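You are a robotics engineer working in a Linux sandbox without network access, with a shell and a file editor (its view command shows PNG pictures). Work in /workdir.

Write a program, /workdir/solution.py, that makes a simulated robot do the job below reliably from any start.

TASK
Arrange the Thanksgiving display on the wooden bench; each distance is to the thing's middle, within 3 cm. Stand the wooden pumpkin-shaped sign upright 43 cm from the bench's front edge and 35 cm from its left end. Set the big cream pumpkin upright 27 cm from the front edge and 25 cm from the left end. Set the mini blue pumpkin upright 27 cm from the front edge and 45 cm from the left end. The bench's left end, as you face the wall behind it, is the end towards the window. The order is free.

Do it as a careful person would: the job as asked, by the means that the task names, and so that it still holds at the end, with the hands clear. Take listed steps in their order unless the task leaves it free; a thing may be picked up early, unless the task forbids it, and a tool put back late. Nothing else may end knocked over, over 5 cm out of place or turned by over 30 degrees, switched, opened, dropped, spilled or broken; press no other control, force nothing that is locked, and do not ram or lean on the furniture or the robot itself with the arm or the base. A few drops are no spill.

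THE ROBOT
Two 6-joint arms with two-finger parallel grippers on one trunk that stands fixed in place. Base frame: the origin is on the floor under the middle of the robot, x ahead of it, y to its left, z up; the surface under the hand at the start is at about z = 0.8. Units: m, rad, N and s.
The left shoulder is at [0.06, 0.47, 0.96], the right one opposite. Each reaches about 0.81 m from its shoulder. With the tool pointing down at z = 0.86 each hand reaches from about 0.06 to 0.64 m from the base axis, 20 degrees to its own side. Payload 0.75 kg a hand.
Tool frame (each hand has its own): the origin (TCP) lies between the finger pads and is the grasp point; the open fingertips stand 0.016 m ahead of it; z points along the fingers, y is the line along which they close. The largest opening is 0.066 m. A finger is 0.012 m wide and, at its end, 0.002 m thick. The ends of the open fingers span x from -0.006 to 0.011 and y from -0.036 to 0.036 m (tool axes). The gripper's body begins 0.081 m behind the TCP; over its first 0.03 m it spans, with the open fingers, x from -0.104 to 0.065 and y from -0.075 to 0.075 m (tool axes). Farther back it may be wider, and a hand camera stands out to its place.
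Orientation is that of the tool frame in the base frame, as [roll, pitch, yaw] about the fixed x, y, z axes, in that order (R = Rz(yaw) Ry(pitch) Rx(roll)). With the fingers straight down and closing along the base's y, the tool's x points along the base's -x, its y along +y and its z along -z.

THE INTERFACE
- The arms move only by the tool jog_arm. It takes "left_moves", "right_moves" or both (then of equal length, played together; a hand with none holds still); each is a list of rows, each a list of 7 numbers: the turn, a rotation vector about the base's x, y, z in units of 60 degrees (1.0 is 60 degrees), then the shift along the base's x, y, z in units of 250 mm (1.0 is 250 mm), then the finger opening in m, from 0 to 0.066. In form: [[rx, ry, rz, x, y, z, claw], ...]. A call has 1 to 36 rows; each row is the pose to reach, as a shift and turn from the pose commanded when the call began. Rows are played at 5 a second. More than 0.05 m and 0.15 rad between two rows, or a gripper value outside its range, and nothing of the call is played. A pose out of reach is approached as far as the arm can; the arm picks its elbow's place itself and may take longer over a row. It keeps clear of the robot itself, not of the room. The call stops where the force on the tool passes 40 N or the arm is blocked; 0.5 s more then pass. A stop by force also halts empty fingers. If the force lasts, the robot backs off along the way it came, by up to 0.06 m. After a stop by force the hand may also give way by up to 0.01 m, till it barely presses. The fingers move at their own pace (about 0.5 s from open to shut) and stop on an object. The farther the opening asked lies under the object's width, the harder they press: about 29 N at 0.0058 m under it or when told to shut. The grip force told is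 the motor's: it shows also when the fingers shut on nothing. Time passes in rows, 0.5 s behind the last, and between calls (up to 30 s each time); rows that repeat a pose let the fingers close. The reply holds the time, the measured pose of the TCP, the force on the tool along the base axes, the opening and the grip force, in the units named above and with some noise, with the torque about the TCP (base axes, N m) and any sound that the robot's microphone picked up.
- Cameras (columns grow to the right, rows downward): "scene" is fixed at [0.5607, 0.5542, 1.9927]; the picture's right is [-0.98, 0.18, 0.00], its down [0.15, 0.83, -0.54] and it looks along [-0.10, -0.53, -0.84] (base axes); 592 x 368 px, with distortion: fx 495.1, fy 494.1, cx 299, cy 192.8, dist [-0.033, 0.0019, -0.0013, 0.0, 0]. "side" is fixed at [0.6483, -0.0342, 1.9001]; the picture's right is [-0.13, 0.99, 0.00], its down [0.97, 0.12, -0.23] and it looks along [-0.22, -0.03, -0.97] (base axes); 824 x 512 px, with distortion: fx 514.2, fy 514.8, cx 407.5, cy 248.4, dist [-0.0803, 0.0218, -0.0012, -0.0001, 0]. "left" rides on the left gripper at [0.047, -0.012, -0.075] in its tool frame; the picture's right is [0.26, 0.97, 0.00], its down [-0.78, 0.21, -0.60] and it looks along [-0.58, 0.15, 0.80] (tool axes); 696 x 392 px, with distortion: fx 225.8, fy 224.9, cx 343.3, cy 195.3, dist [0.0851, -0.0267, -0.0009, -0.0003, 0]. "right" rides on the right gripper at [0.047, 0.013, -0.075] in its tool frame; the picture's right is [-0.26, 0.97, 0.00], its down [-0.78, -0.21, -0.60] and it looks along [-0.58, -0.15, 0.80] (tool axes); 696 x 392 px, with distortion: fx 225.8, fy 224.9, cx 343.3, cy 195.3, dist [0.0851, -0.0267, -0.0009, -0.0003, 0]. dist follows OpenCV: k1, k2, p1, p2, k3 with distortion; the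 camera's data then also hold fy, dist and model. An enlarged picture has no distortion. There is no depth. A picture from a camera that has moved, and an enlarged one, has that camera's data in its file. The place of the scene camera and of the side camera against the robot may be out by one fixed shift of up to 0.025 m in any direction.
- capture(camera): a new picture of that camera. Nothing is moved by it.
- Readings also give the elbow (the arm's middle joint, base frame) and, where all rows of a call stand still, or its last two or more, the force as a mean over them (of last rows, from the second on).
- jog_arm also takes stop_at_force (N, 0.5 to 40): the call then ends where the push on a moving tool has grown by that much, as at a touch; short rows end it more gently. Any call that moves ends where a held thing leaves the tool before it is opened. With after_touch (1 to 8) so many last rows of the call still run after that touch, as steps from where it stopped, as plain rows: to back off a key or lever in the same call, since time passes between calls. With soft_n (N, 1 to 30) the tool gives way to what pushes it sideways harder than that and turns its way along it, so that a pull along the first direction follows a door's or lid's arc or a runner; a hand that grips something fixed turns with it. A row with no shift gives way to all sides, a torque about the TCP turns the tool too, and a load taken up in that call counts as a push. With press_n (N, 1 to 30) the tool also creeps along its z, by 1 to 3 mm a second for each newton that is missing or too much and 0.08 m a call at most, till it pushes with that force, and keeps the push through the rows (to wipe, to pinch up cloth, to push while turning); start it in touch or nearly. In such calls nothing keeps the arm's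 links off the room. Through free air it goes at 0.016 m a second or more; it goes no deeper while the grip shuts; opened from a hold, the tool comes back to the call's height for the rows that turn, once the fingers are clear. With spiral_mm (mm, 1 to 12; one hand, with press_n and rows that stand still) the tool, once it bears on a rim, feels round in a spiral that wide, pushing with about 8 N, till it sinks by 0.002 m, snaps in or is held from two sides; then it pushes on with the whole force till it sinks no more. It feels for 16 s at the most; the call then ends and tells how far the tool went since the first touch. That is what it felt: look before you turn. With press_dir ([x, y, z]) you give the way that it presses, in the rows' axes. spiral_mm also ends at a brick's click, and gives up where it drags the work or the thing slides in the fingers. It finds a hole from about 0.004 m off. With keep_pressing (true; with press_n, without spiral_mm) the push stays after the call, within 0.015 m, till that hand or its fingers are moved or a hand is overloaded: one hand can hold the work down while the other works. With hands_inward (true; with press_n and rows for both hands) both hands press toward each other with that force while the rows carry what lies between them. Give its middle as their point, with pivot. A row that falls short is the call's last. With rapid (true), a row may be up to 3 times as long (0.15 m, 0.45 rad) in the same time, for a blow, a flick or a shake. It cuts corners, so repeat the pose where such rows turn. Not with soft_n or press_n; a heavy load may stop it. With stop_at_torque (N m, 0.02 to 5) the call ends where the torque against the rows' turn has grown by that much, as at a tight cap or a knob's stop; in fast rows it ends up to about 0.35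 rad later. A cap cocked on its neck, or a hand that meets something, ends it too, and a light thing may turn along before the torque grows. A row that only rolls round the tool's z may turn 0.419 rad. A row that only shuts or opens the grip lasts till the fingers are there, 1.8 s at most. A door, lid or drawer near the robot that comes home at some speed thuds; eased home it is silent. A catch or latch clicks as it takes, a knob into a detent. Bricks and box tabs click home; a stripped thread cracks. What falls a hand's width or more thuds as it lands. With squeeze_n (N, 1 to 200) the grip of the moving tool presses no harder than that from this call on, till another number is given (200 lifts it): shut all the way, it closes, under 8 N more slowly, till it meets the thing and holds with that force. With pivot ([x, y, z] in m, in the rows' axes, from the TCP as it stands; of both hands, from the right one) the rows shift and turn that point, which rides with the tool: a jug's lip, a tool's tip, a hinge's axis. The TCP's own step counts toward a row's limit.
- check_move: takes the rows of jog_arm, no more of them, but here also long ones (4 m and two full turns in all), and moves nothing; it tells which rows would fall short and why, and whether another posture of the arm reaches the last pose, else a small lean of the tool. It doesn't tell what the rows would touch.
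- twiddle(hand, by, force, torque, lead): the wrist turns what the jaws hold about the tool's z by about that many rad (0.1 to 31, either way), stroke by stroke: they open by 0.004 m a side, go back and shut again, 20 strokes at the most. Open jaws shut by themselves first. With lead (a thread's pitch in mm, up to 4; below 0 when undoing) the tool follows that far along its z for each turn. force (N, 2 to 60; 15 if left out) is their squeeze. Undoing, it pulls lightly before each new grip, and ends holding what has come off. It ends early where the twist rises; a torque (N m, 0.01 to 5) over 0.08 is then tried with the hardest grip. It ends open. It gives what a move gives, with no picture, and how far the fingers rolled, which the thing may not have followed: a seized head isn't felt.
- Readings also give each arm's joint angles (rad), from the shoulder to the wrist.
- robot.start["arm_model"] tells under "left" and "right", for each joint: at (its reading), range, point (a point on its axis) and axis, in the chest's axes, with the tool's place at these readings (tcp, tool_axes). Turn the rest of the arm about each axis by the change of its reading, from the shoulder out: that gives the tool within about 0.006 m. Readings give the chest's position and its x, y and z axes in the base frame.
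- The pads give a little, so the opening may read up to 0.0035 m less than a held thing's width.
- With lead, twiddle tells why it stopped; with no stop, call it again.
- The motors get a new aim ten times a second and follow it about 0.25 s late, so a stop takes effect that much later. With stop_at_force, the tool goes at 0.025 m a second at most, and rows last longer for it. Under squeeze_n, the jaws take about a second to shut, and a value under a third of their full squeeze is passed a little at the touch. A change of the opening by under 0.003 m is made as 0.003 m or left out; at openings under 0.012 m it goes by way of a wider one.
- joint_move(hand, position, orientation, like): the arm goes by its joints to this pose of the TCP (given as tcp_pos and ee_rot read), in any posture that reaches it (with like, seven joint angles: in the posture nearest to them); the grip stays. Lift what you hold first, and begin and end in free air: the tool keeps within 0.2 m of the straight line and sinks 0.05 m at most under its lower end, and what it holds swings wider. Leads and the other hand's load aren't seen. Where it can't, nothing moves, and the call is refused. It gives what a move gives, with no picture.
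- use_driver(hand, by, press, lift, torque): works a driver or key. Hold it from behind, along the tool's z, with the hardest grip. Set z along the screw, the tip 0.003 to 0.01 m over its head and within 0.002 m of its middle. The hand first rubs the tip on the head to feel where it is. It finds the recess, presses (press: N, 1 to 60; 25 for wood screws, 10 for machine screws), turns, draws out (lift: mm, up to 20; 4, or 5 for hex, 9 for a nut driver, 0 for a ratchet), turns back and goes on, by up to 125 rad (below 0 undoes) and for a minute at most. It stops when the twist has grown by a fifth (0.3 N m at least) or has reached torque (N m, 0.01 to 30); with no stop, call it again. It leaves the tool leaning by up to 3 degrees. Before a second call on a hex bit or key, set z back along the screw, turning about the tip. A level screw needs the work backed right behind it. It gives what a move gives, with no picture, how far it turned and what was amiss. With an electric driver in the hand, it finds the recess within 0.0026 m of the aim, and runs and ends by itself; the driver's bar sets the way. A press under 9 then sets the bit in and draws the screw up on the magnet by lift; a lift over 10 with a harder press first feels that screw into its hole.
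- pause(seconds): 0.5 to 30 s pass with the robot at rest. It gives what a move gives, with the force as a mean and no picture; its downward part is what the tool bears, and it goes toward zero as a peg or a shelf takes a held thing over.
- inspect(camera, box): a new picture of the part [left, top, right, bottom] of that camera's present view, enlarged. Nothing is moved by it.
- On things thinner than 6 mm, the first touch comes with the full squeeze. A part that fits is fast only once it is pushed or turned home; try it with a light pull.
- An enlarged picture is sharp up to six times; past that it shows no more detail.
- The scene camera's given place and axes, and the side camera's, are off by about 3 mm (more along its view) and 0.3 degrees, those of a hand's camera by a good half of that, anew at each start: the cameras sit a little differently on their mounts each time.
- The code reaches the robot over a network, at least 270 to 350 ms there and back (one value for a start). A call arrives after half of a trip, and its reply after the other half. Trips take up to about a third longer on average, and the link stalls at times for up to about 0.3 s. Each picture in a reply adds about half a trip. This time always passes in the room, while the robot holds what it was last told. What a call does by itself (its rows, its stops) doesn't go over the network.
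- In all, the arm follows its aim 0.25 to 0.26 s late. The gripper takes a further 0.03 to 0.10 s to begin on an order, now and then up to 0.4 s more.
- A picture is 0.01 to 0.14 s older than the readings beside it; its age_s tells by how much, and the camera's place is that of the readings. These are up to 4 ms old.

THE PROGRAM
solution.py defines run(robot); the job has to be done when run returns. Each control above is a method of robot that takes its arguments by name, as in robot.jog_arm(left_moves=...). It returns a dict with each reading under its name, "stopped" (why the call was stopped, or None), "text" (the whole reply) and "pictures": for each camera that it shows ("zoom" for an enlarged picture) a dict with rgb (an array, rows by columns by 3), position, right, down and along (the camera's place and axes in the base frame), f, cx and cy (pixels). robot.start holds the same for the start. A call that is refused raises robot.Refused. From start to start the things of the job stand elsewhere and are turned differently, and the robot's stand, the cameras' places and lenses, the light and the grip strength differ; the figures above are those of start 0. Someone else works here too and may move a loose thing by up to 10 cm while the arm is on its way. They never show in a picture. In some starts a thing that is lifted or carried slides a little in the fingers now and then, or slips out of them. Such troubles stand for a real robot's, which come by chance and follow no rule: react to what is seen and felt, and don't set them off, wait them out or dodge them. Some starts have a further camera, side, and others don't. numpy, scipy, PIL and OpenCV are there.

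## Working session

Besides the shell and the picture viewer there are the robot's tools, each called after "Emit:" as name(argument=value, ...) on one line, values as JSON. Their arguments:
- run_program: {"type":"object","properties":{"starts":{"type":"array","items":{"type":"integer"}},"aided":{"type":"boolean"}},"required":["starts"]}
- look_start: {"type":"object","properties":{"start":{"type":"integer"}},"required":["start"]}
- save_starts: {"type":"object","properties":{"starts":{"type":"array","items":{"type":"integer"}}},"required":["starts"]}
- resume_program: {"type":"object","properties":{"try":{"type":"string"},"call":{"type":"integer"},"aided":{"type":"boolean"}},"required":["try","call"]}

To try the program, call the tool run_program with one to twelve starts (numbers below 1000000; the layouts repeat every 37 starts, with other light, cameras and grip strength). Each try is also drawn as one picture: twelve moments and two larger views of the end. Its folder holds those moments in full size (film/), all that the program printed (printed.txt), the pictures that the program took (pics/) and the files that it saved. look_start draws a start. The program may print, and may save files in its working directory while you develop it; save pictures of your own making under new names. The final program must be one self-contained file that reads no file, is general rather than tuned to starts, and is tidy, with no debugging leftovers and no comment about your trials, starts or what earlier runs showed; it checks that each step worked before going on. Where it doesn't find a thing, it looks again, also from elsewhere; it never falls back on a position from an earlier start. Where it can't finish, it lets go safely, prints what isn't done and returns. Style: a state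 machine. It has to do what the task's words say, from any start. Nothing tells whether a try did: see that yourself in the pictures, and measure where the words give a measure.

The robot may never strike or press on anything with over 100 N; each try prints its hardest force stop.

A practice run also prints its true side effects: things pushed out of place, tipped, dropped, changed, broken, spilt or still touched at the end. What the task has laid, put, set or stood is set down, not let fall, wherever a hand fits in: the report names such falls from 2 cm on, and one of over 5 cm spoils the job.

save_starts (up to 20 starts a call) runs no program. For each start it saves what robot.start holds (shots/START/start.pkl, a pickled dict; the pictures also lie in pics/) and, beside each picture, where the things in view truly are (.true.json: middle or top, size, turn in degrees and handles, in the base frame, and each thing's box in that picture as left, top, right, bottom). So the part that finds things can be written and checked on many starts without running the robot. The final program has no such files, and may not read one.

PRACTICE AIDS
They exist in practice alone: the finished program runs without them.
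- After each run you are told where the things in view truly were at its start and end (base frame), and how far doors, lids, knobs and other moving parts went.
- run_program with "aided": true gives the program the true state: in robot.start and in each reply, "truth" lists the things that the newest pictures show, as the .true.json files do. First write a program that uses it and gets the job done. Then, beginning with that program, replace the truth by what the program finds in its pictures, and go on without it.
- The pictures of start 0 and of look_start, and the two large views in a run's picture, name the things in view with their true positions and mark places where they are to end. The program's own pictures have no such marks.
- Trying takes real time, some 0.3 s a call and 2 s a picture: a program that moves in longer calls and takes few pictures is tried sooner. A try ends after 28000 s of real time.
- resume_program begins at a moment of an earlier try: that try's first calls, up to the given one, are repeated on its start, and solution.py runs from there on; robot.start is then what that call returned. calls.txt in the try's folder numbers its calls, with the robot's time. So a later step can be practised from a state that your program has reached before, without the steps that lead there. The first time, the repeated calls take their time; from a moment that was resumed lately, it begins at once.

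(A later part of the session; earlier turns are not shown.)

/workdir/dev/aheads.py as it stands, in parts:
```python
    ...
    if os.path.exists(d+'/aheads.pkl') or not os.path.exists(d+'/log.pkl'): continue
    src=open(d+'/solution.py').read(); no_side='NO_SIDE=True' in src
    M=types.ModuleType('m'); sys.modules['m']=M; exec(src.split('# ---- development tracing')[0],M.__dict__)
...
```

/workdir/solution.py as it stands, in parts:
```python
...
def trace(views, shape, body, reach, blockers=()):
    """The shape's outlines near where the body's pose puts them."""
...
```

```bash
cd /workdir && ls runs/015_start5 runs/018_start2 runs/019_start35 | head -20; cat dev/trace.py; cat dev/build.sh; cat dev/score.py; for d in runs/023_*; do echo == $d; tail -4 $d/printed.txt | cut -c1-200; done
```

```text
runs/015_start5:
calls.txt
film
film.png
printed.txt
solution.py

runs/018_start2:
calls.txt
film
film.png
printed.txt
solution.py

runs/019_start35:
calls.txt
film
film.png
printed.txt
solution.py


# ---- development tracing
import pickle, time
np.set_printoptions(precision=3,suppress=True,linewidth=220)
KEY={'cream':90,'mini':30,'wooden':0}
def truth_pose(t):
    k=t['name'].split()[0]; yaw=np.radians(t['yaw']+KEY[k]); P=Pose.standing(t['centre'][0],t['centre'][1],yaw)
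    return P.shifted(P.axes@[0,.013,0]) if k=='wooden' else P
class Spy:
    def __init__(s,robot):
        s.r=robot; s.start=robot.start; s.Refused=robot.Refused; s.T={}; s.log=[]; s.jogs=[]; s.last=robot.start; s.tag=''; s.n=0; s.shown={}; s.note(robot.start); s.job=None
    def note(s,r):
        for t in r.get('truth') or []:
            k=t['name'].split()[0]
            if (k in KEY and t['centre'][0]<.8) or k=='decorating': s.T[k]=t
    def diff(s):
        o=''
        for k in KEY:
            if k in s.T:
                t=s.T[k]; v=np.r_[t['centre'],t['yaw']/1000,t['tilt']/1000]
                if k not in s.shown or np.abs(v-s.shown[k]).max()>.0015:
                    s.shown[k]=v; o+=f" [{k} {np.array(t['centre'])} y{t['yaw']:.0f} t{t['tilt']:.0f}]"
        return o
    def jog_arm(s,**kw):
        p=s.job and s.job.plan
        if INJECT and s.tag=='carry' and p.thing.name in INJECT and not hasattr(p,'hit') and sum(hasattr(q,'hit') for q in p.thing.plans)<4:
            k=list(kw)[0]; rows=np.array(kw[k]); rng=np.random.default_rng(s.n+int(1e4*s.start['left_tcp_pos'][0]))
            if np.linalg.norm(rows[-1,3:5])*.25>.015 and rng.random()<.7:
                p.hit=1; a=rng.integers(0,max(1,len(rows)//2-1)); m=rng.integers(1,4); c=p.arm.opening+rng.uniform(.0005,.004)
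                rows[a:a+m,6]=c; kw={k:rows.tolist()}; print(f'INJECT rows {a}+{m} of {len(rows)} claw {c*1e3:.1f} move',np.round(rows[-1,3:6]*250))
        r=s.r.jog_arm(**kw); s.n+=1; s.last=r; s.note(r); h=list(kw)[0][:-6]
        s.jogs.append(dict(n=s.n,tag=s.tag,side=h,rows=kw[h+'_moves'],r={k:v for k,v in r.items() if k not in('pictures','truth')},truth=dict(s.T),thing=s.job.plan.thing.name if s.job and s.job.plan else None))
        extra=[l for l in r['text'].split('\n') if l and not l.startswith(('left','right','chest','time','stop'))]
        print(f"{s.n} {r['time_s']:.0f}s {s.tag} {h[0].upper()}",np.array(r[h+'_tcp_pos']),f"w{r[h+'_grip_width']*1e3:.1f} F{np.linalg.norm(r[h+'_wrist_force']):.0f} Fz{r[h+'_wrist_force'][2]:.0f}",(f'eff{p.arm.effort*1e3:.0f}' if p and p.arm.load>.4 else ''),(r['stopped'] or '')[:90],extra or '',s.diff())
        return r
    def keep(s,r,cam,key):
        s.n+=1; s.note(r); d=s.diff()
        if d: print(f'{s.n}    pic {cam}',d)
        SAVE_LOG and s.log.append(dict(n=s.n,tag=s.tag,cam=cam,zoom=key=='zoom',pic=r['pictures'][key],truth=dict(s.T),last={k:v for k,v in s.last.items() if k not in('pictures','truth')},
            thing=s.job.plan.thing.name if s.job and s.job.plan else None)); return r
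    def capture(s,camera): return s.keep(s.r.capture(camera=camera),camera,camera)
    def inspect(s,camera,box): return s.keep(s.r.inspect(camera=camera,box=box),camera,'zoom')
def vs(spy,thing,pose):
    k=thing.name.split()[0]
    if k not in spy.T: return ''
    t=spy.T[k]; tp=truth_pose(t); dz=t['centre'][2]-{'cream':.856,'mini':.830,'wooden':.922}[k]
    mid=pose.outer(thing.shape.middle[None])[0]-tp.outer(thing.shape.middle[None])[0]-dz*UP
    return f"est-true {np.round(mid*1e3).astype(int)} yaw {np.degrees(wrap(pose.yaw-tp.yaw)):.0f} z {(pose.place[2]-TOP)*1e3:.0f}/{dz*1e3:.0f} tilt {np.degrees(pose.tilt):.0f}/{t['tilt']:.0f}"
_support=support; SUP=[]
def support(o):
    SUP.append(_support(o)); return SUP[-1]
def hook(cls,name,after):
    f=getattr(cls,name)
    def g(self,*a,**k):
        r=f(self,*a,**k); after(self,r,*a); return r
    setattr(cls,name,g)
def err(g): return f"E {np.round(g.shift*1e3).astype(int)} {np.round(np.degrees(Rotation.from_matrix(g.tool.axes@g.arm.tool.axes.T).as_rotvec()),1)}"
hook(Guide,'look_ahead',lambda g,r: print('     ahead',r,f'{max(SUP[-3:]):.2f}',err(g),vs(g.eyes.link.robot,g.thing,g.thing.pose),'off',np.round(g.arm.tool.inner(g.aim(g.thing.pose).place)*1e3,1)))
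hook(Guide,'look_at_load',lambda g,r: print('     load',f'{max(SUP[-4:-1]):.2f} {SUP[-1]:.2f}',err(g),vs(g.eyes.link.robot,g.thing,g.load),'grip',np.round(g.grip.place*1e3).astype(int),f'slid {np.linalg.norm(g.grip.place-g.taken.place)*1e3:.0f}','' if r else 'INSECURE'))
hook(Guide,'find_load',lambda g,r: print('     find',f'{max(SUP[-18:]):.2f}',err(g),vs(g.eyes.link.robot,g.thing,g.load),'lean',np.round(np.degrees(g.load.axes[2,:2]),1),'grip',np.round(g.grip.place*1e3).astype(int)))
def looked(e,r,*a):
    print('     look',r,' | '.join(f"{t.name[0]} {'' if t.seen else 'UNSEEN'} {vs(e.link.robot,t,t.pose)[9:].split(' z')[0] if t.pose else ''}" for t in e.things))
hook(Eyes,'locate',lambda e,r,*a: (r or e.link.robot.tag=='inspect' or not all(t.seen for t in e.things)) and looked(e,r)); hook(Eyes,'look_from',looked)
hook(Eyes,'study',lambda e,r,t: print('     study',t.name,f'{SUP[-1]:.2f}',vs(e.link.robot,t,t.pose)))
def surveyed(e,r,*a):
    T=e.link.robot.T; L=T.get('decorating',{}).get('centre',[0,0])[1]+1.01; o=''
    for t in e.things:
        ol=r and sight(e.views.values(),t); k=t.name.split()[0]
        if ol and k in T: o+=f" {k[0]}{np.round((e.bench.inner(ol[0].body.pose.place)[:2]-truth_pose(T[k]).place[:2]+[.2,L])*1e3).astype(int)}"
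    print('     survey',r,r and f'{e.bench.place[:2]} {np.degrees(e.bench.yaw):.1f}',f'L{L:.2f} errs',o)
hook(Eyes,'survey',surveyed)
def run(robot):
    spy=Spy(robot)
    if NO_SIDE: spy.start={**spy.start,'pictures':{k:v for k,v in spy.start['pictures'].items() if k!='side'}}
    job=Job(spy); spy.job=job
    state=job.survey
    try:
        while state:
            spy.tag=state.__name__; t0=time.process_time()
            if spy.tag=='approach':
                p=job.plan; tools=p.route@p.grip; az=np.degrees(np.arctan2(tools.axes[:,1,1],tools.axes[:,0,1]))-90
                print(f'PLAN {p.thing.name} {p.arm.side} final={np.linalg.norm(p.route[-1].place-p.thing.goal)<.02} pitch {np.degrees(np.arcsin(-tools.axes[0,2,2])):.0f} az {az[0]:.0f}>{az[-1]:.0f} rel {np.degrees(wrap(np.radians(az[0])-p.route[0].yaw)):.0f} D {np.linalg.norm(p.arm.wrist(tools),axis=1).max():.3f} to',p.route[-1].place[:2],f'yaw {np.degrees(p.route[-1].yaw):.0f}')
            state=state()
    finally:
        L=spy.T.get('decorating',{}).get('centre',[0,0])[1]+1.01
        G={'cream':(.47,L-.25),'wooden':(.63,L-.35),'mini':(.47,L-.45)}
        print(' '*2400)
        print('END',' '.join(f"{k} {np.round((np.array(spy.T[k]['centre'][:2])-G[k])*1e3).astype(int)} t{spy.T[k]['tilt']:.0f}" for k in G if k in spy.T),'tries',[len(t.plans) for t in job.things])
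        pickle.dump(({k:v for k,v in spy.start.items() if k not in('pictures','truth')},spy.jogs),open('jogs.pkl','wb'))
        if SAVE_LOG: pickle.dump(spy.log,open('log.pkl','wb'))
SAVE_LOG=False
INJECT=()
NO_SIDE=False
STRESS = False
if STRESS:
    Planner.drawing_in=lambda self,a,b: 0*(a-b)
#!/bin/bash
# usage: build.sh oracle|trace|final
cd /workdir
case $1 in
 oracle) cat src/a_head.py src/b_shapes.py src/c_arm.py dev/oracle.py src/e_plan.py src/f_job.py dev/trace.py > solution.py;;
 trace) cat src/[a-f]*.py dev/trace.py > solution.py;;
 final) cat src/[a-f]*.py > solution.py;;
esac
python3 -m py_compile solution.py && wc -l solution.py
import numpy as np
# start, bench middle y, sign, cream, mini (true end places as reported)
R=[(4000,-.69,(.639,-.031),(.471,.071),(.47,-.129)),(4003,-.69,(.636,-.034),(.468,.071),(.47,-.131)),
(4006,-.64,(.627,.02),(.468,.121),(.471,-.081)),(4009,-.64,(.63,.015),(.468,.125),(.47,-.079)),
(4012,-.64,(.632,.015),(.471,.121),(.474,-.08)),(4015,-.69,(.628,-.032),(.468,.078),(.468,-.128)),
(4018,-.64,(.624,.02),(.469,.12),(.47,-.08)),(4021,-.69,(.633,-.032),(.469,.07),(.471,-.133)),
(4024,-.54,(.629,.114),(.473,.222),(.47,.022)),(4027,-.64,(.63,.011),(.471,.121),(.467,-.078)),
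(4030,-.59,(.632,.064),(.467,.171),(.47,-.025)),(4033,-.64,(.634,.015),(.469,.12),(.469,-.075))]
for n,b,*p in R:
    L=b+1.01; d=np.array([(x-.2,L-y) for x,y in p])*100
    print(n,np.round(d,1).tolist(),'miss mm',np.round(10*np.linalg.norm(d-[(43,35),(27,25),(27,45)],axis=1)))
== runs/023_start3004



END cream [ 0 -2] t0 wooden [0 0] t1 mini [ 1 -1] t0 tries [2, 1, 1]
== runs/023_start3007



END cream [1 1] t0 wooden [ 9 -6] t1 mini [ 5 -2] t0 tries [1, 2, 1]
== runs/023_start3010



END cream [6 4] t0 wooden [  3 -10] t1 mini [ 1 -4] t0 tries [2, 2, 1]
== runs/023_start3013



END cream [-1 -2] t0 wooden [  0 -11] t1 mini [ 5 -1] t0 tries [1, 2, 1]
== runs/023_start3016



END cream [-10  -8] t0 wooden [  3 -11] t1 mini [-1 -6] t0 tries [1, 1, 1]
== runs/023_start3019



END cream [1 1] t0 wooden [ -3 -12] t1 mini [-1 -7] t0 tries [1, 2, 1]
```

```bash
cd /workdir && python3 - <<'E'
s=open('dev/trace.py').read()
s=s.replace("(f'eff{p.arm.effort*1e3:.0f}' if p and p.arm.load>.4 else ''),","")
s=s.replace("NO_SIDE=False","NO_SIDE=True")
open('dev/trace.py','w').write(s)
E
cat src/[a-f]*.py | md5sum; dev/build.sh trace; tail -7 solution.py
```

```text
edb0fd52428130cc27010c83fb405eaf  -
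1574 solution.py
        if SAVE_LOG: pickle.dump(spy.log,open('log.pkl','wb'))
SAVE_LOG=False
INJECT=()
NO_SIDE=True
STRESS = False
if STRESS:
    Planner.drawing_in=lambda self,a,b: 0*(a-b)
```

Emit:
run_program(starts=[5000,5003,5006,5009,5012,5015,5018,5021,5024,5027,5030,5033], aided=true)

```text
start 5000: the program ran to its end; ended at 608 s after 313 calls; force stops 2, the hardest at 40 N; side effects: none; picture: runs/036_start5000/film.png
truly, at the start (base frame, m): wooden pumpkin sign middle [0.626, -0.424, 0.922], turned 0.0 degrees; decorating bench middle [0.666, -0.69, 0.4], turned 0.0 degrees; cream pumpkin middle [0.371, -0.227, 0.856], turned 88.0 degrees; mini pumpkin middle [0.392, -0.44, 0.83], turned -110.0 degrees; left bench drawer middle [0.407, -0.077, 0.669], slid to 0.0 (shut 0.0, open 0.36)
truly, at the end (base frame, m): wooden pumpkin sign middle [0.631, -0.035, 0.922], turned 65.0 degrees; decorating bench middle [0.666, -0.69, 0.4], turned 0.0 degrees; cream pumpkin middle [0.473, 0.069, 0.856], turned 67.0 degrees; mini pumpkin middle [0.471, -0.134, 0.83], turned -106.0 degrees
truly, parts that move: left bench drawer slides from 0 (shut) to 360 (open) mm: 0 at the start, 0 to 0 on the way, 0 at the end; lantern door turns from 0 (shut) to 120 (open) degrees: 0 at the start, 0 to 0 on the way, 0 at the end; middle bench drawer slides from 0 (shut) to 360 (open) mm: 0 at the start, 0 to 0 on the way, 0 at the end
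 yaw -1 | m  [0 3 0] yaw 81
                                                                                                                                                                                                                                                                                                                                                                                                                                                                                                                                                                                                                                                                                                                                                                                                                                                                                                                                                                                                                                                                                                                                                                                                                                                                                                                                                                                                                                                                                                                                                                                                                                                                                                                                                                                                                                                                                                                                                                                                                                                                                                                                                                                                                                                                                                                                                                                                                                                                    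                            
END cream [ 3 -1] t0 wooden [ 1 -5] t1 mini [ 1 -4] t0 tries [5, 1, 1]

start 5003: the program ran to its end; ended at 585 s after 298 calls; force stops 0; side effects: none; picture: runs/036_start5003/film.png
truly, at the start (base frame, m): wooden pumpkin sign middle [0.445, -0.18, 0.922], turned 0.0 degrees; decorating bench middle [0.666, -0.64, 0.4], turned 0.0 degrees; cream pumpkin middle [0.286, -0.011, 0.856], turned -4.0 degrees; mini pumpkin middle [0.249, -0.168, 0.83], turned 152.0 degrees; left bench drawer middle [0.407, -0.027, 0.669], slid to 0.0 (shut 0.0, open 0.36)
truly, at the end (base frame, m): wooden pumpkin sign middle [0.632, 0.014, 0.922], turned 10.0 degrees; decorating bench middle [0.666, -0.64, 0.4], turned 0.0 degrees; cream pumpkin middle [0.469, 0.13, 0.856], turned 6.0 degrees; mini pumpkin middle [0.472, -0.086, 0.83], turned 124.0 degrees
truly, parts that move: left bench drawer slides from 0 (shut) to 360 (open) mm: 0 at the start, 0 to 0 on the way, 0 at the end
559 1.102] w65.8 F2 Fz-2   
                                                                                                                                                                                                                                                                                                                                                                                                                                                                                                                                                                                                                                                                                                                                                                                                                                                                                                                                                                                                                                                                                                                                                                                                                                                                                                                                                                  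                                                                                                                                                                                                                                                                                                                                                                                                                                                                                                                                                                                                                                                                                                                                                                                                                                                                                                                                                                                                                                                                                                                              
END cream [-1 10] t0 wooden [ 2 -6] t1 mini [ 2 -6] t0 tries [1, 3, 2]

start 5006: the program ran to its end; ended at 595 s after 318 calls; force stops 0; side effects: none; picture: runs/036_start5006/film.png
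truly, at the start (base frame, m): wooden pumpkin sign middle [0.66, -0.34, 0.922], turned 0.0 degrees; decorating bench middle [0.666, -0.64, 0.4], turned 0.0 degrees; cream pumpkin middle [0.352, -0.163, 0.856], turned 15.0 degrees; mini pumpkin middle [0.384, -0.319, 0.83], turned 149.0 degrees
truly, at the end (base frame, m): wooden pumpkin sign middle [0.629, 0.011, 0.922], turned 13.0 degrees; decorating bench middle [0.666, -0.64, 0.4], turned 0.0 degrees; cream pumpkin middle [0.46, 0.118, 0.856], turned 38.0 degrees; mini pumpkin middle [0.469, -0.084, 0.83], turned 159.0 degrees
truly, parts that move: lantern door turns from 0 (shut) to 120 (open) degrees: 0 at the start, 0 to 0 on the way, 0 at the end
w 0 | m  [0 2 0] yaw -179
                                                                                                                                                                                                                                                                                                                                                                                                                                                                                                                                                                                                                                                                                                                                                                                                                                                                                                                                                                                                                                                                                                                                                                                                                                                                                                                                                                                                                                                                                                                                                                                                                                                                                                              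                                                                                                                                                                                                                                                                                                                                                                                                                                                                                                                                                                                                                                                                                                                                                                                  
END cream [-10  -2] t0 wooden [-1 -9] t1 mini [-1 -4] t0 tries [3, 2, 1]

start 5009: the program ran to its end; ended at 554 s after 272 calls; force stops 0; side effects: none; picture: runs/036_start5009/film.png
truly, at the start (base frame, m): wooden pumpkin sign middle [0.587, -0.065, 0.922], turned 0.0 degrees; decorating bench middle [0.666, -0.59, 0.4], turned 0.0 degrees; cream pumpkin middle [0.359, 0.141, 0.856], turned 107.0 degrees; mini pumpkin middle [0.35, -0.075, 0.83], turned -5.0 degrees
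truly, at the end (base frame, m): wooden pumpkin sign middle [0.632, 0.068, 0.922], turned 16.0 degrees; decorating bench middle [0.666, -0.59, 0.4], turned 0.0 degrees; cream pumpkin middle [0.468, 0.167, 0.856], turned 106.0 degrees; mini pumpkin middle [0.47, -0.033, 0.83], turned 1.0 degrees
truly, parts that move: middle bench drawer slides from 0 (shut) to 360 (open) mm: 0 at the start, 0 to 0 on the way, 0 at the end
 yaw 1 | m  [6 3 0] yaw -26
                                                                                                                                                                                                                                                                                                                                                                                                                                                                                                                                                                                                                                                                                                                                                                                                                                                                                                                                                                                                                                                                                                                                                                                                                                                                                                                                                                                                                                                                                                                                                                                                                                                                                                                                                                                                                                                                                                                                                                                                                       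                                                                                                                                                                                                                                                                                                                                                                                                                                                                         
END cream [-2 -3] t0 wooden [ 2 -2] t1 mini [ 0 -3] t0 tries [3, 3, 1]

start 5012: the program ran to its end; ended at 962 s after 499 calls; force stops 16, the hardest at 40 N; side effects: none; picture: runs/036_start5012/film.png
truly, at the start (base frame, m): wooden pumpkin sign middle [0.604, -0.139, 0.922], turned 0.0 degrees; decorating bench middle [0.666, -0.64, 0.4], turned 0.0 degrees; cream pumpkin middle [0.357, 0.041, 0.856], turned -34.0 degrees; mini pumpkin middle [0.355, -0.096, 0.83], turned -21.0 degrees; tall foam gourd middle [0.35, -1.0, 0.869], turned 0.0 degrees; left bench drawer middle [0.407, -0.027, 0.669], slid to 0.0 (shut 0.0, open 0.36)
truly, at the end (base frame, m): wooden pumpkin sign middle [0.626, 0.013, 0.922], turned 10.0 degrees; decorating bench middle [0.666, -0.64, 0.4], turned 0.0 degrees; cream pumpkin middle [0.47, 0.117, 0.856], turned -2.0 degrees; mini pumpkin middle [0.469, -0.088, 0.83], turned -26.0 degrees
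truly, parts that move: left bench drawer slides from 0 (shut) to 360 (open) mm: 0 at the start, 0 to 0 on the way, 0 at the end
aw 1 | m  [ 1 -1  0] yaw -9
                                                                                                                                                                                                                                                                                                                                                                                                                                                                                                                                                                                                                                                                                                                                                                                                                                                                                                                                                                                                                                                                                                                                                                                                                                                                                                                                                                                                                                                                                                                                                                                                                                                                                                                                                                                                                                                                                                                                                                                                                                                                                                                                                                                                                                                                                                                                   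                                                                                                                                                             
END cream [ 0 -3] t0 wooden [-4 -7] t1 mini [-1 -8] t0 tries [2, 7, 1]

start 5015: the program ran to its end; ended at 1019 s after 450 calls; force stops 0; side effects: none; picture: runs/036_start5015/film.png
truly, at the start (base frame, m): wooden pumpkin sign middle [0.576, -0.188, 0.922], turned 0.0 degrees; decorating bench middle [0.666, -0.64, 0.4], turned 0.0 degrees; cream pumpkin middle [0.298, -0.004, 0.856], turned 93.0 degrees; mini pumpkin middle [0.293, -0.19, 0.83], turned 65.0 degrees
truly, at the end (base frame, m): wooden pumpkin sign middle [0.63, 0.017, 0.922], turned 14.0 degrees; decorating bench middle [0.666, -0.64, 0.4], turned 0.0 degrees; cream pumpkin middle [0.477, 0.119, 0.856], turned 155.0 degrees; mini pumpkin middle [0.472, -0.081, 0.83], turned 71.0 degrees
truly, parts that move: left bench drawer slides from 0 (shut) to 360 (open) mm: 0 at the start, 0 to 0 on the way, 0 at the end
561 1.102] w66.1 F3 Fz0   
                                                                                                                                                                                                                                                                                                                                                                                                                                                                                                                                                                                                                                                                                                                                                                                                                                                                                                                                                                                                                                                                                                                                                                                                                                                                                                                     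                                                                                                                                                                                                                                                                                                                                                                                                                                                                                                                                                                                                                                                                                                                                                                                                                                                                                                                                                                                                                                                                                                                                                                           
END cream [ 7 -1] t0 wooden [ 0 -3] t1 mini [ 2 -1] t0 tries [10, 2, 1]

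start 5018: the program ran to its end; ended at 519 s after 285 calls; force stops 0; side effects: none; picture: runs/036_start5018/film.png
truly, at the start (base frame, m): wooden pumpkin sign middle [0.612, -0.244, 0.922], turned 0.0 degrees; decorating bench middle [0.666, -0.64, 0.4], turned 0.0 degrees; cream pumpkin middle [0.352, -0.084, 0.856], turned -64.0 degrees; mini pumpkin middle [0.339, -0.231, 0.83], turned 151.0 degrees; tall foam gourd middle [0.35, -1.0, 0.869], turned 0.0 degrees; left bench drawer middle [0.407, -0.027, 0.669], slid to 0.0 (shut 0.0, open 0.36); tall foam gourd middle [0.35, -1.151, 0.869], turned 0.0 degrees
truly, at the end (base frame, m): wooden pumpkin sign middle [0.627, 0.014, 0.922], turned 14.0 degrees; decorating bench middle [0.666, -0.64, 0.4], turned 0.0 degrees; cream pumpkin middle [0.47, 0.12, 0.856], turned -8.0 degrees; mini pumpkin middle [0.475, -0.077, 0.83], turned 160.0 degrees
truly, parts that move: left bench drawer slides from 0 (shut) to 360 (open) mm: 0 at the start, 0 to 0 on the way, 0 at the end
 0] yaw 0 | m  [2 3 0] yaw -180
                                                                                                                                                                                                                                                                                                                                                                                                                                                                                                                                                                                                                                                                                                                                                                                                                                                                                                                                                                                                                                                                                                                                                                                                                                                                                                                               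                                                                                                                                                                                                                                                                                                                                                                                                                                                                                                                                                                                                                                                                                                                                                                                                                                                                                                                                                                                                                                                                                                                                                                 
END cream [0 0] t0 wooden [-3 -6] t1 mini [5 3] t0 tries [2, 2, 1]

start 5021: the program ran to its end; ended at 489 s after 253 calls; force stops 0; side effects: none; picture: runs/036_start5021/film.png
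truly, at the start (base frame, m): wooden pumpkin sign middle [0.578, -0.272, 0.922], turned 0.0 degrees; decorating bench middle [0.666, -0.64, 0.4], turned 0.0 degrees; cream pumpkin middle [0.371, -0.105, 0.856], turned -164.0 degrees; mini pumpkin middle [0.337, -0.259, 0.83], turned 14.0 degrees
truly, at the end (base frame, m): wooden pumpkin sign middle [0.627, 0.011, 0.922], turned 14.0 degrees; decorating bench middle [0.666, -0.64, 0.4], turned 0.0 degrees; cream pumpkin middle [0.468, 0.122, 0.856], turned -148.0 degrees; mini pumpkin middle [0.471, -0.077, 0.83], turned 15.0 degrees
0.56  1.105] w66.0 F1 Fz-0   
                                                                                                                                                                                                                                                                                                                                                                                                                                                                                                                                                                                                                                                                                                                                                                                                                                                                                                                                                                                                                                                                                                                                                                                                                                                                                                                                                                                                                                                                                                                                                                                                                                                                                                                                                                                                                                     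                                                                                                                                                                                                                                                                                                                                                                                                                                                                                                                                                                                                                                                           
END cream [-2  2] t0 wooden [-3 -9] t1 mini [1 3] t0 tries [2, 2, 1]

start 5024: the program ran to its end; ended at 462 s after 242 calls; force stops 0; side effects: none; picture: runs/036_start5024/film.png
truly, at the start (base frame, m): wooden pumpkin sign middle [0.541, -0.201, 0.922], turned 0.0 degrees; decorating bench middle [0.666, -0.64, 0.4], turned 0.0 degrees; cream pumpkin middle [0.271, -0.007, 0.856], turned 33.0 degrees; mini pumpkin middle [0.304, -0.166, 0.83], turned 106.0 degrees; left bench drawer middle [0.407, -0.027, 0.669], slid to 0.0 (shut 0.0, open 0.36)
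truly, at the end (base frame, m): wooden pumpkin sign middle [0.631, 0.014, 0.922], turned 14.0 degrees; decorating bench middle [0.666, -0.64, 0.4], turned 0.0 degrees; cream pumpkin middle [0.461, 0.122, 0.856], turned 35.0 degrees; mini pumpkin middle [0.47, -0.075, 0.83], turned 112.0 degrees
truly, parts that move: left bench drawer slides from 0 (shut) to 360 (open) mm: 0 at the start, 0 to 0 on the way, 0 at the end
 0.559 1.104] w66.0 F8 Fz7   
                                                                                                                                                                                                                                                                                                                                                                                                                                                                                                                                                                                                                                                                                                                                                                                                                                                                                                                                                                                                                                                                                                                                                                                                                                                                                                                                                                                                                                                                                                                                                                                                                                                                                                                                                                                                                                                                                                                                                                                                                      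                                                                                                                                                                                                                                                                                                                                                                                                                                                                          
END cream [-9  2] t0 wooden [ 1 -6] t1 mini [0 5] t0 tries [1, 2, 1]

start 5027: the program ran to its end; ended at 589 s after 287 calls; force stops 0; side effects: none; picture: runs/036_start5027/film.png
truly, at the start (base frame, m): wooden pumpkin sign middle [0.603, -0.145, 0.922], turned 0.0 degrees; decorating bench middle [0.666, -0.54, 0.4], turned 0.0 degrees; cream pumpkin middle [0.353, 0.028, 0.856], turned -60.0 degrees; mini pumpkin middle [0.367, -0.154, 0.83], turned 163.0 degrees; tall foam gourd middle [0.35, -0.9, 0.869], turned 0.0 degrees; tall foam gourd middle [0.35, -1.051, 0.869], turned 0.0 degrees; fabric maple leaf middle [0.515, -0.963, 0.8], its own corners [[0.556, -0.949, 0.8], [0.478, -0.939, 0.8], [0.469, -0.983, 0.8], [0.554, -0.994, 0.8]], 100% lying open; fabric maple leaf middle [0.652, -0.952, 0.8], its own corners [[0.669, -0.992, 0.8], [0.673, -0.914, 0.8], [0.629, -0.908, 0.8], [0.624, -0.993, 0.8]], 100% lying open
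truly, at the end (base frame, m): wooden pumpkin sign middle [0.627, 0.105, 0.922], turned 13.0 degrees; decorating bench middle [0.666, -0.54, 0.4], turned 0.0 degrees; cream pumpkin middle [0.464, 0.216, 0.856], turned -14.0 degrees; mini pumpkin middle [0.47, 0.017, 0.83], turned 163.0 degrees; tall foam gourd middle [0.35, -0.9, 0.869], turned 0.0 degrees
0 | m  [-3 -3  0] yaw 156
                                                                                                                                                                                                                                                                                                                                                                                                                                                                                                                                                                                                                                                                                                                                                                                                                                                                                                                                                                                                                                                                                                                                                                                                                                                                                                                                                                                                                                                                                                                                                                                                                                                                                                                                                                                                                                                                                                                                                                                                                                                                                           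                                                                                                                                                                                                                                                                                                                                                                                                     
END cream [-6 -4] t0 wooden [ -3 -15] t1 mini [ 0 -3] t0 tries [1, 3, 3]

start 5030: the program ran to its end; ended at 481 s after 243 calls; force stops 1, the hardest at 40 N; side effects: none; picture: runs/036_start5030/film.png
truly, at the start (base frame, m): wooden pumpkin sign middle [0.66, -0.085, 0.922], turned 0.0 degrees; decorating bench middle [0.666, -0.64, 0.4], turned 0.0 degrees; cream pumpkin middle [0.346, 0.117, 0.856], turned -68.0 degrees; mini pumpkin middle [0.367, -0.076, 0.83], turned -23.0 degrees
truly, at the end (base frame, m): wooden pumpkin sign middle [0.628, 0.01, 0.922], turned 12.0 degrees; decorating bench middle [0.666, -0.64, 0.4], turned 0.0 degrees; cream pumpkin middle [0.464, 0.117, 0.856], turned -11.0 degrees; mini pumpkin middle [0.474, -0.083, 0.83], turned -13.0 degrees
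truly, parts that move: lantern door turns from 0 (shut) to 120 (open) degrees: 0 at the start, 0 to 0 on the way, 0 at the end
  1.105] w66.0 F4 Fz-3   
                                                                                                                                                                                                                                                                                                                                                                                                                                                                                                                                                                                                                                                                                                                                                                                                                                                                                                                                                                                                                                                                                                                                                                                                                                                                                                                                                                                                                                                                                                                                                                                                                                                                                                                                                                                                                                                                                                                                                                                                                                                                                                                                                                                                                                                                                                                                      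                                                                                                                                                          
END cream [-6 -3] t0 wooden [ -2 -10] t1 mini [ 4 -3] t0 tries [1, 2, 2]

start 5033: the program ran to its end; ended at 519 s after 268 calls; force stops 0; side effects: none; picture: runs/036_start5033/film.png
truly, at the start (base frame, m): wooden pumpkin sign middle [0.637, -0.164, 0.922], turned 0.0 degrees; decorating bench middle [0.666, -0.54, 0.4], turned 0.0 degrees; cream pumpkin middle [0.321, 0.02, 0.856], turned -36.0 degrees; mini pumpkin middle [0.34, -0.174, 0.83], turned 137.0 degrees; tall foam gourd middle [0.35, -0.9, 0.869], turned 0.0 degrees; tall foam gourd middle [0.35, -1.051, 0.869], turned 0.0 degrees; fabric maple leaf middle [0.515, -0.963, 0.8], its own corners [[0.556, -0.949, 0.8], [0.478, -0.939, 0.8], [0.469, -0.983, 0.8], [0.554, -0.994, 0.8]], 100% lying open; left bench drawer middle [0.407, 0.073, 0.669], slid to 0.0 (shut 0.0, open 0.36)
truly, at the end (base frame, m): wooden pumpkin sign middle [0.632, 0.106, 0.922], turned 9.0 degrees; decorating bench middle [0.666, -0.54, 0.4], turned 0.0 degrees; cream pumpkin middle [0.47, 0.215, 0.856], turned -19.0 degrees; mini pumpkin middle [0.47, 0.02, 0.83], turned 114.0 degrees; tall foam gourd middle [0.35, -0.9, 0.869], turned 0.0 degrees
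truly, parts that move: left bench drawer slides from 0 (shut) to 360 (open) mm: 0 at the start, 0 to 0 on the way, 0 at the end; lantern door turns from 0 (shut) to 120 (open) degrees: 0 at the start, 0 to 0 on the way, 0 at the end
.559 1.104] w66.0 F2 Fz0   
                                                                                                                                                                                                                                                                                                                                                                                                                                                                                                                                                                                                                                                                                                                                                                                                                                                                                                                                                                                                                                                                                                                                                                                                                                                                                                                                                                                                                                                                                                                                                                                                                                                                                                                                                                                                                                                                                                                                                                                                                                                                                                                                                                                                                          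                                                                                                                                                                                                                                                                      
END cream [ 0 -5] t0 wooden [  2 -14] t1 mini [0 0] t0 tries [1, 2, 1]
```

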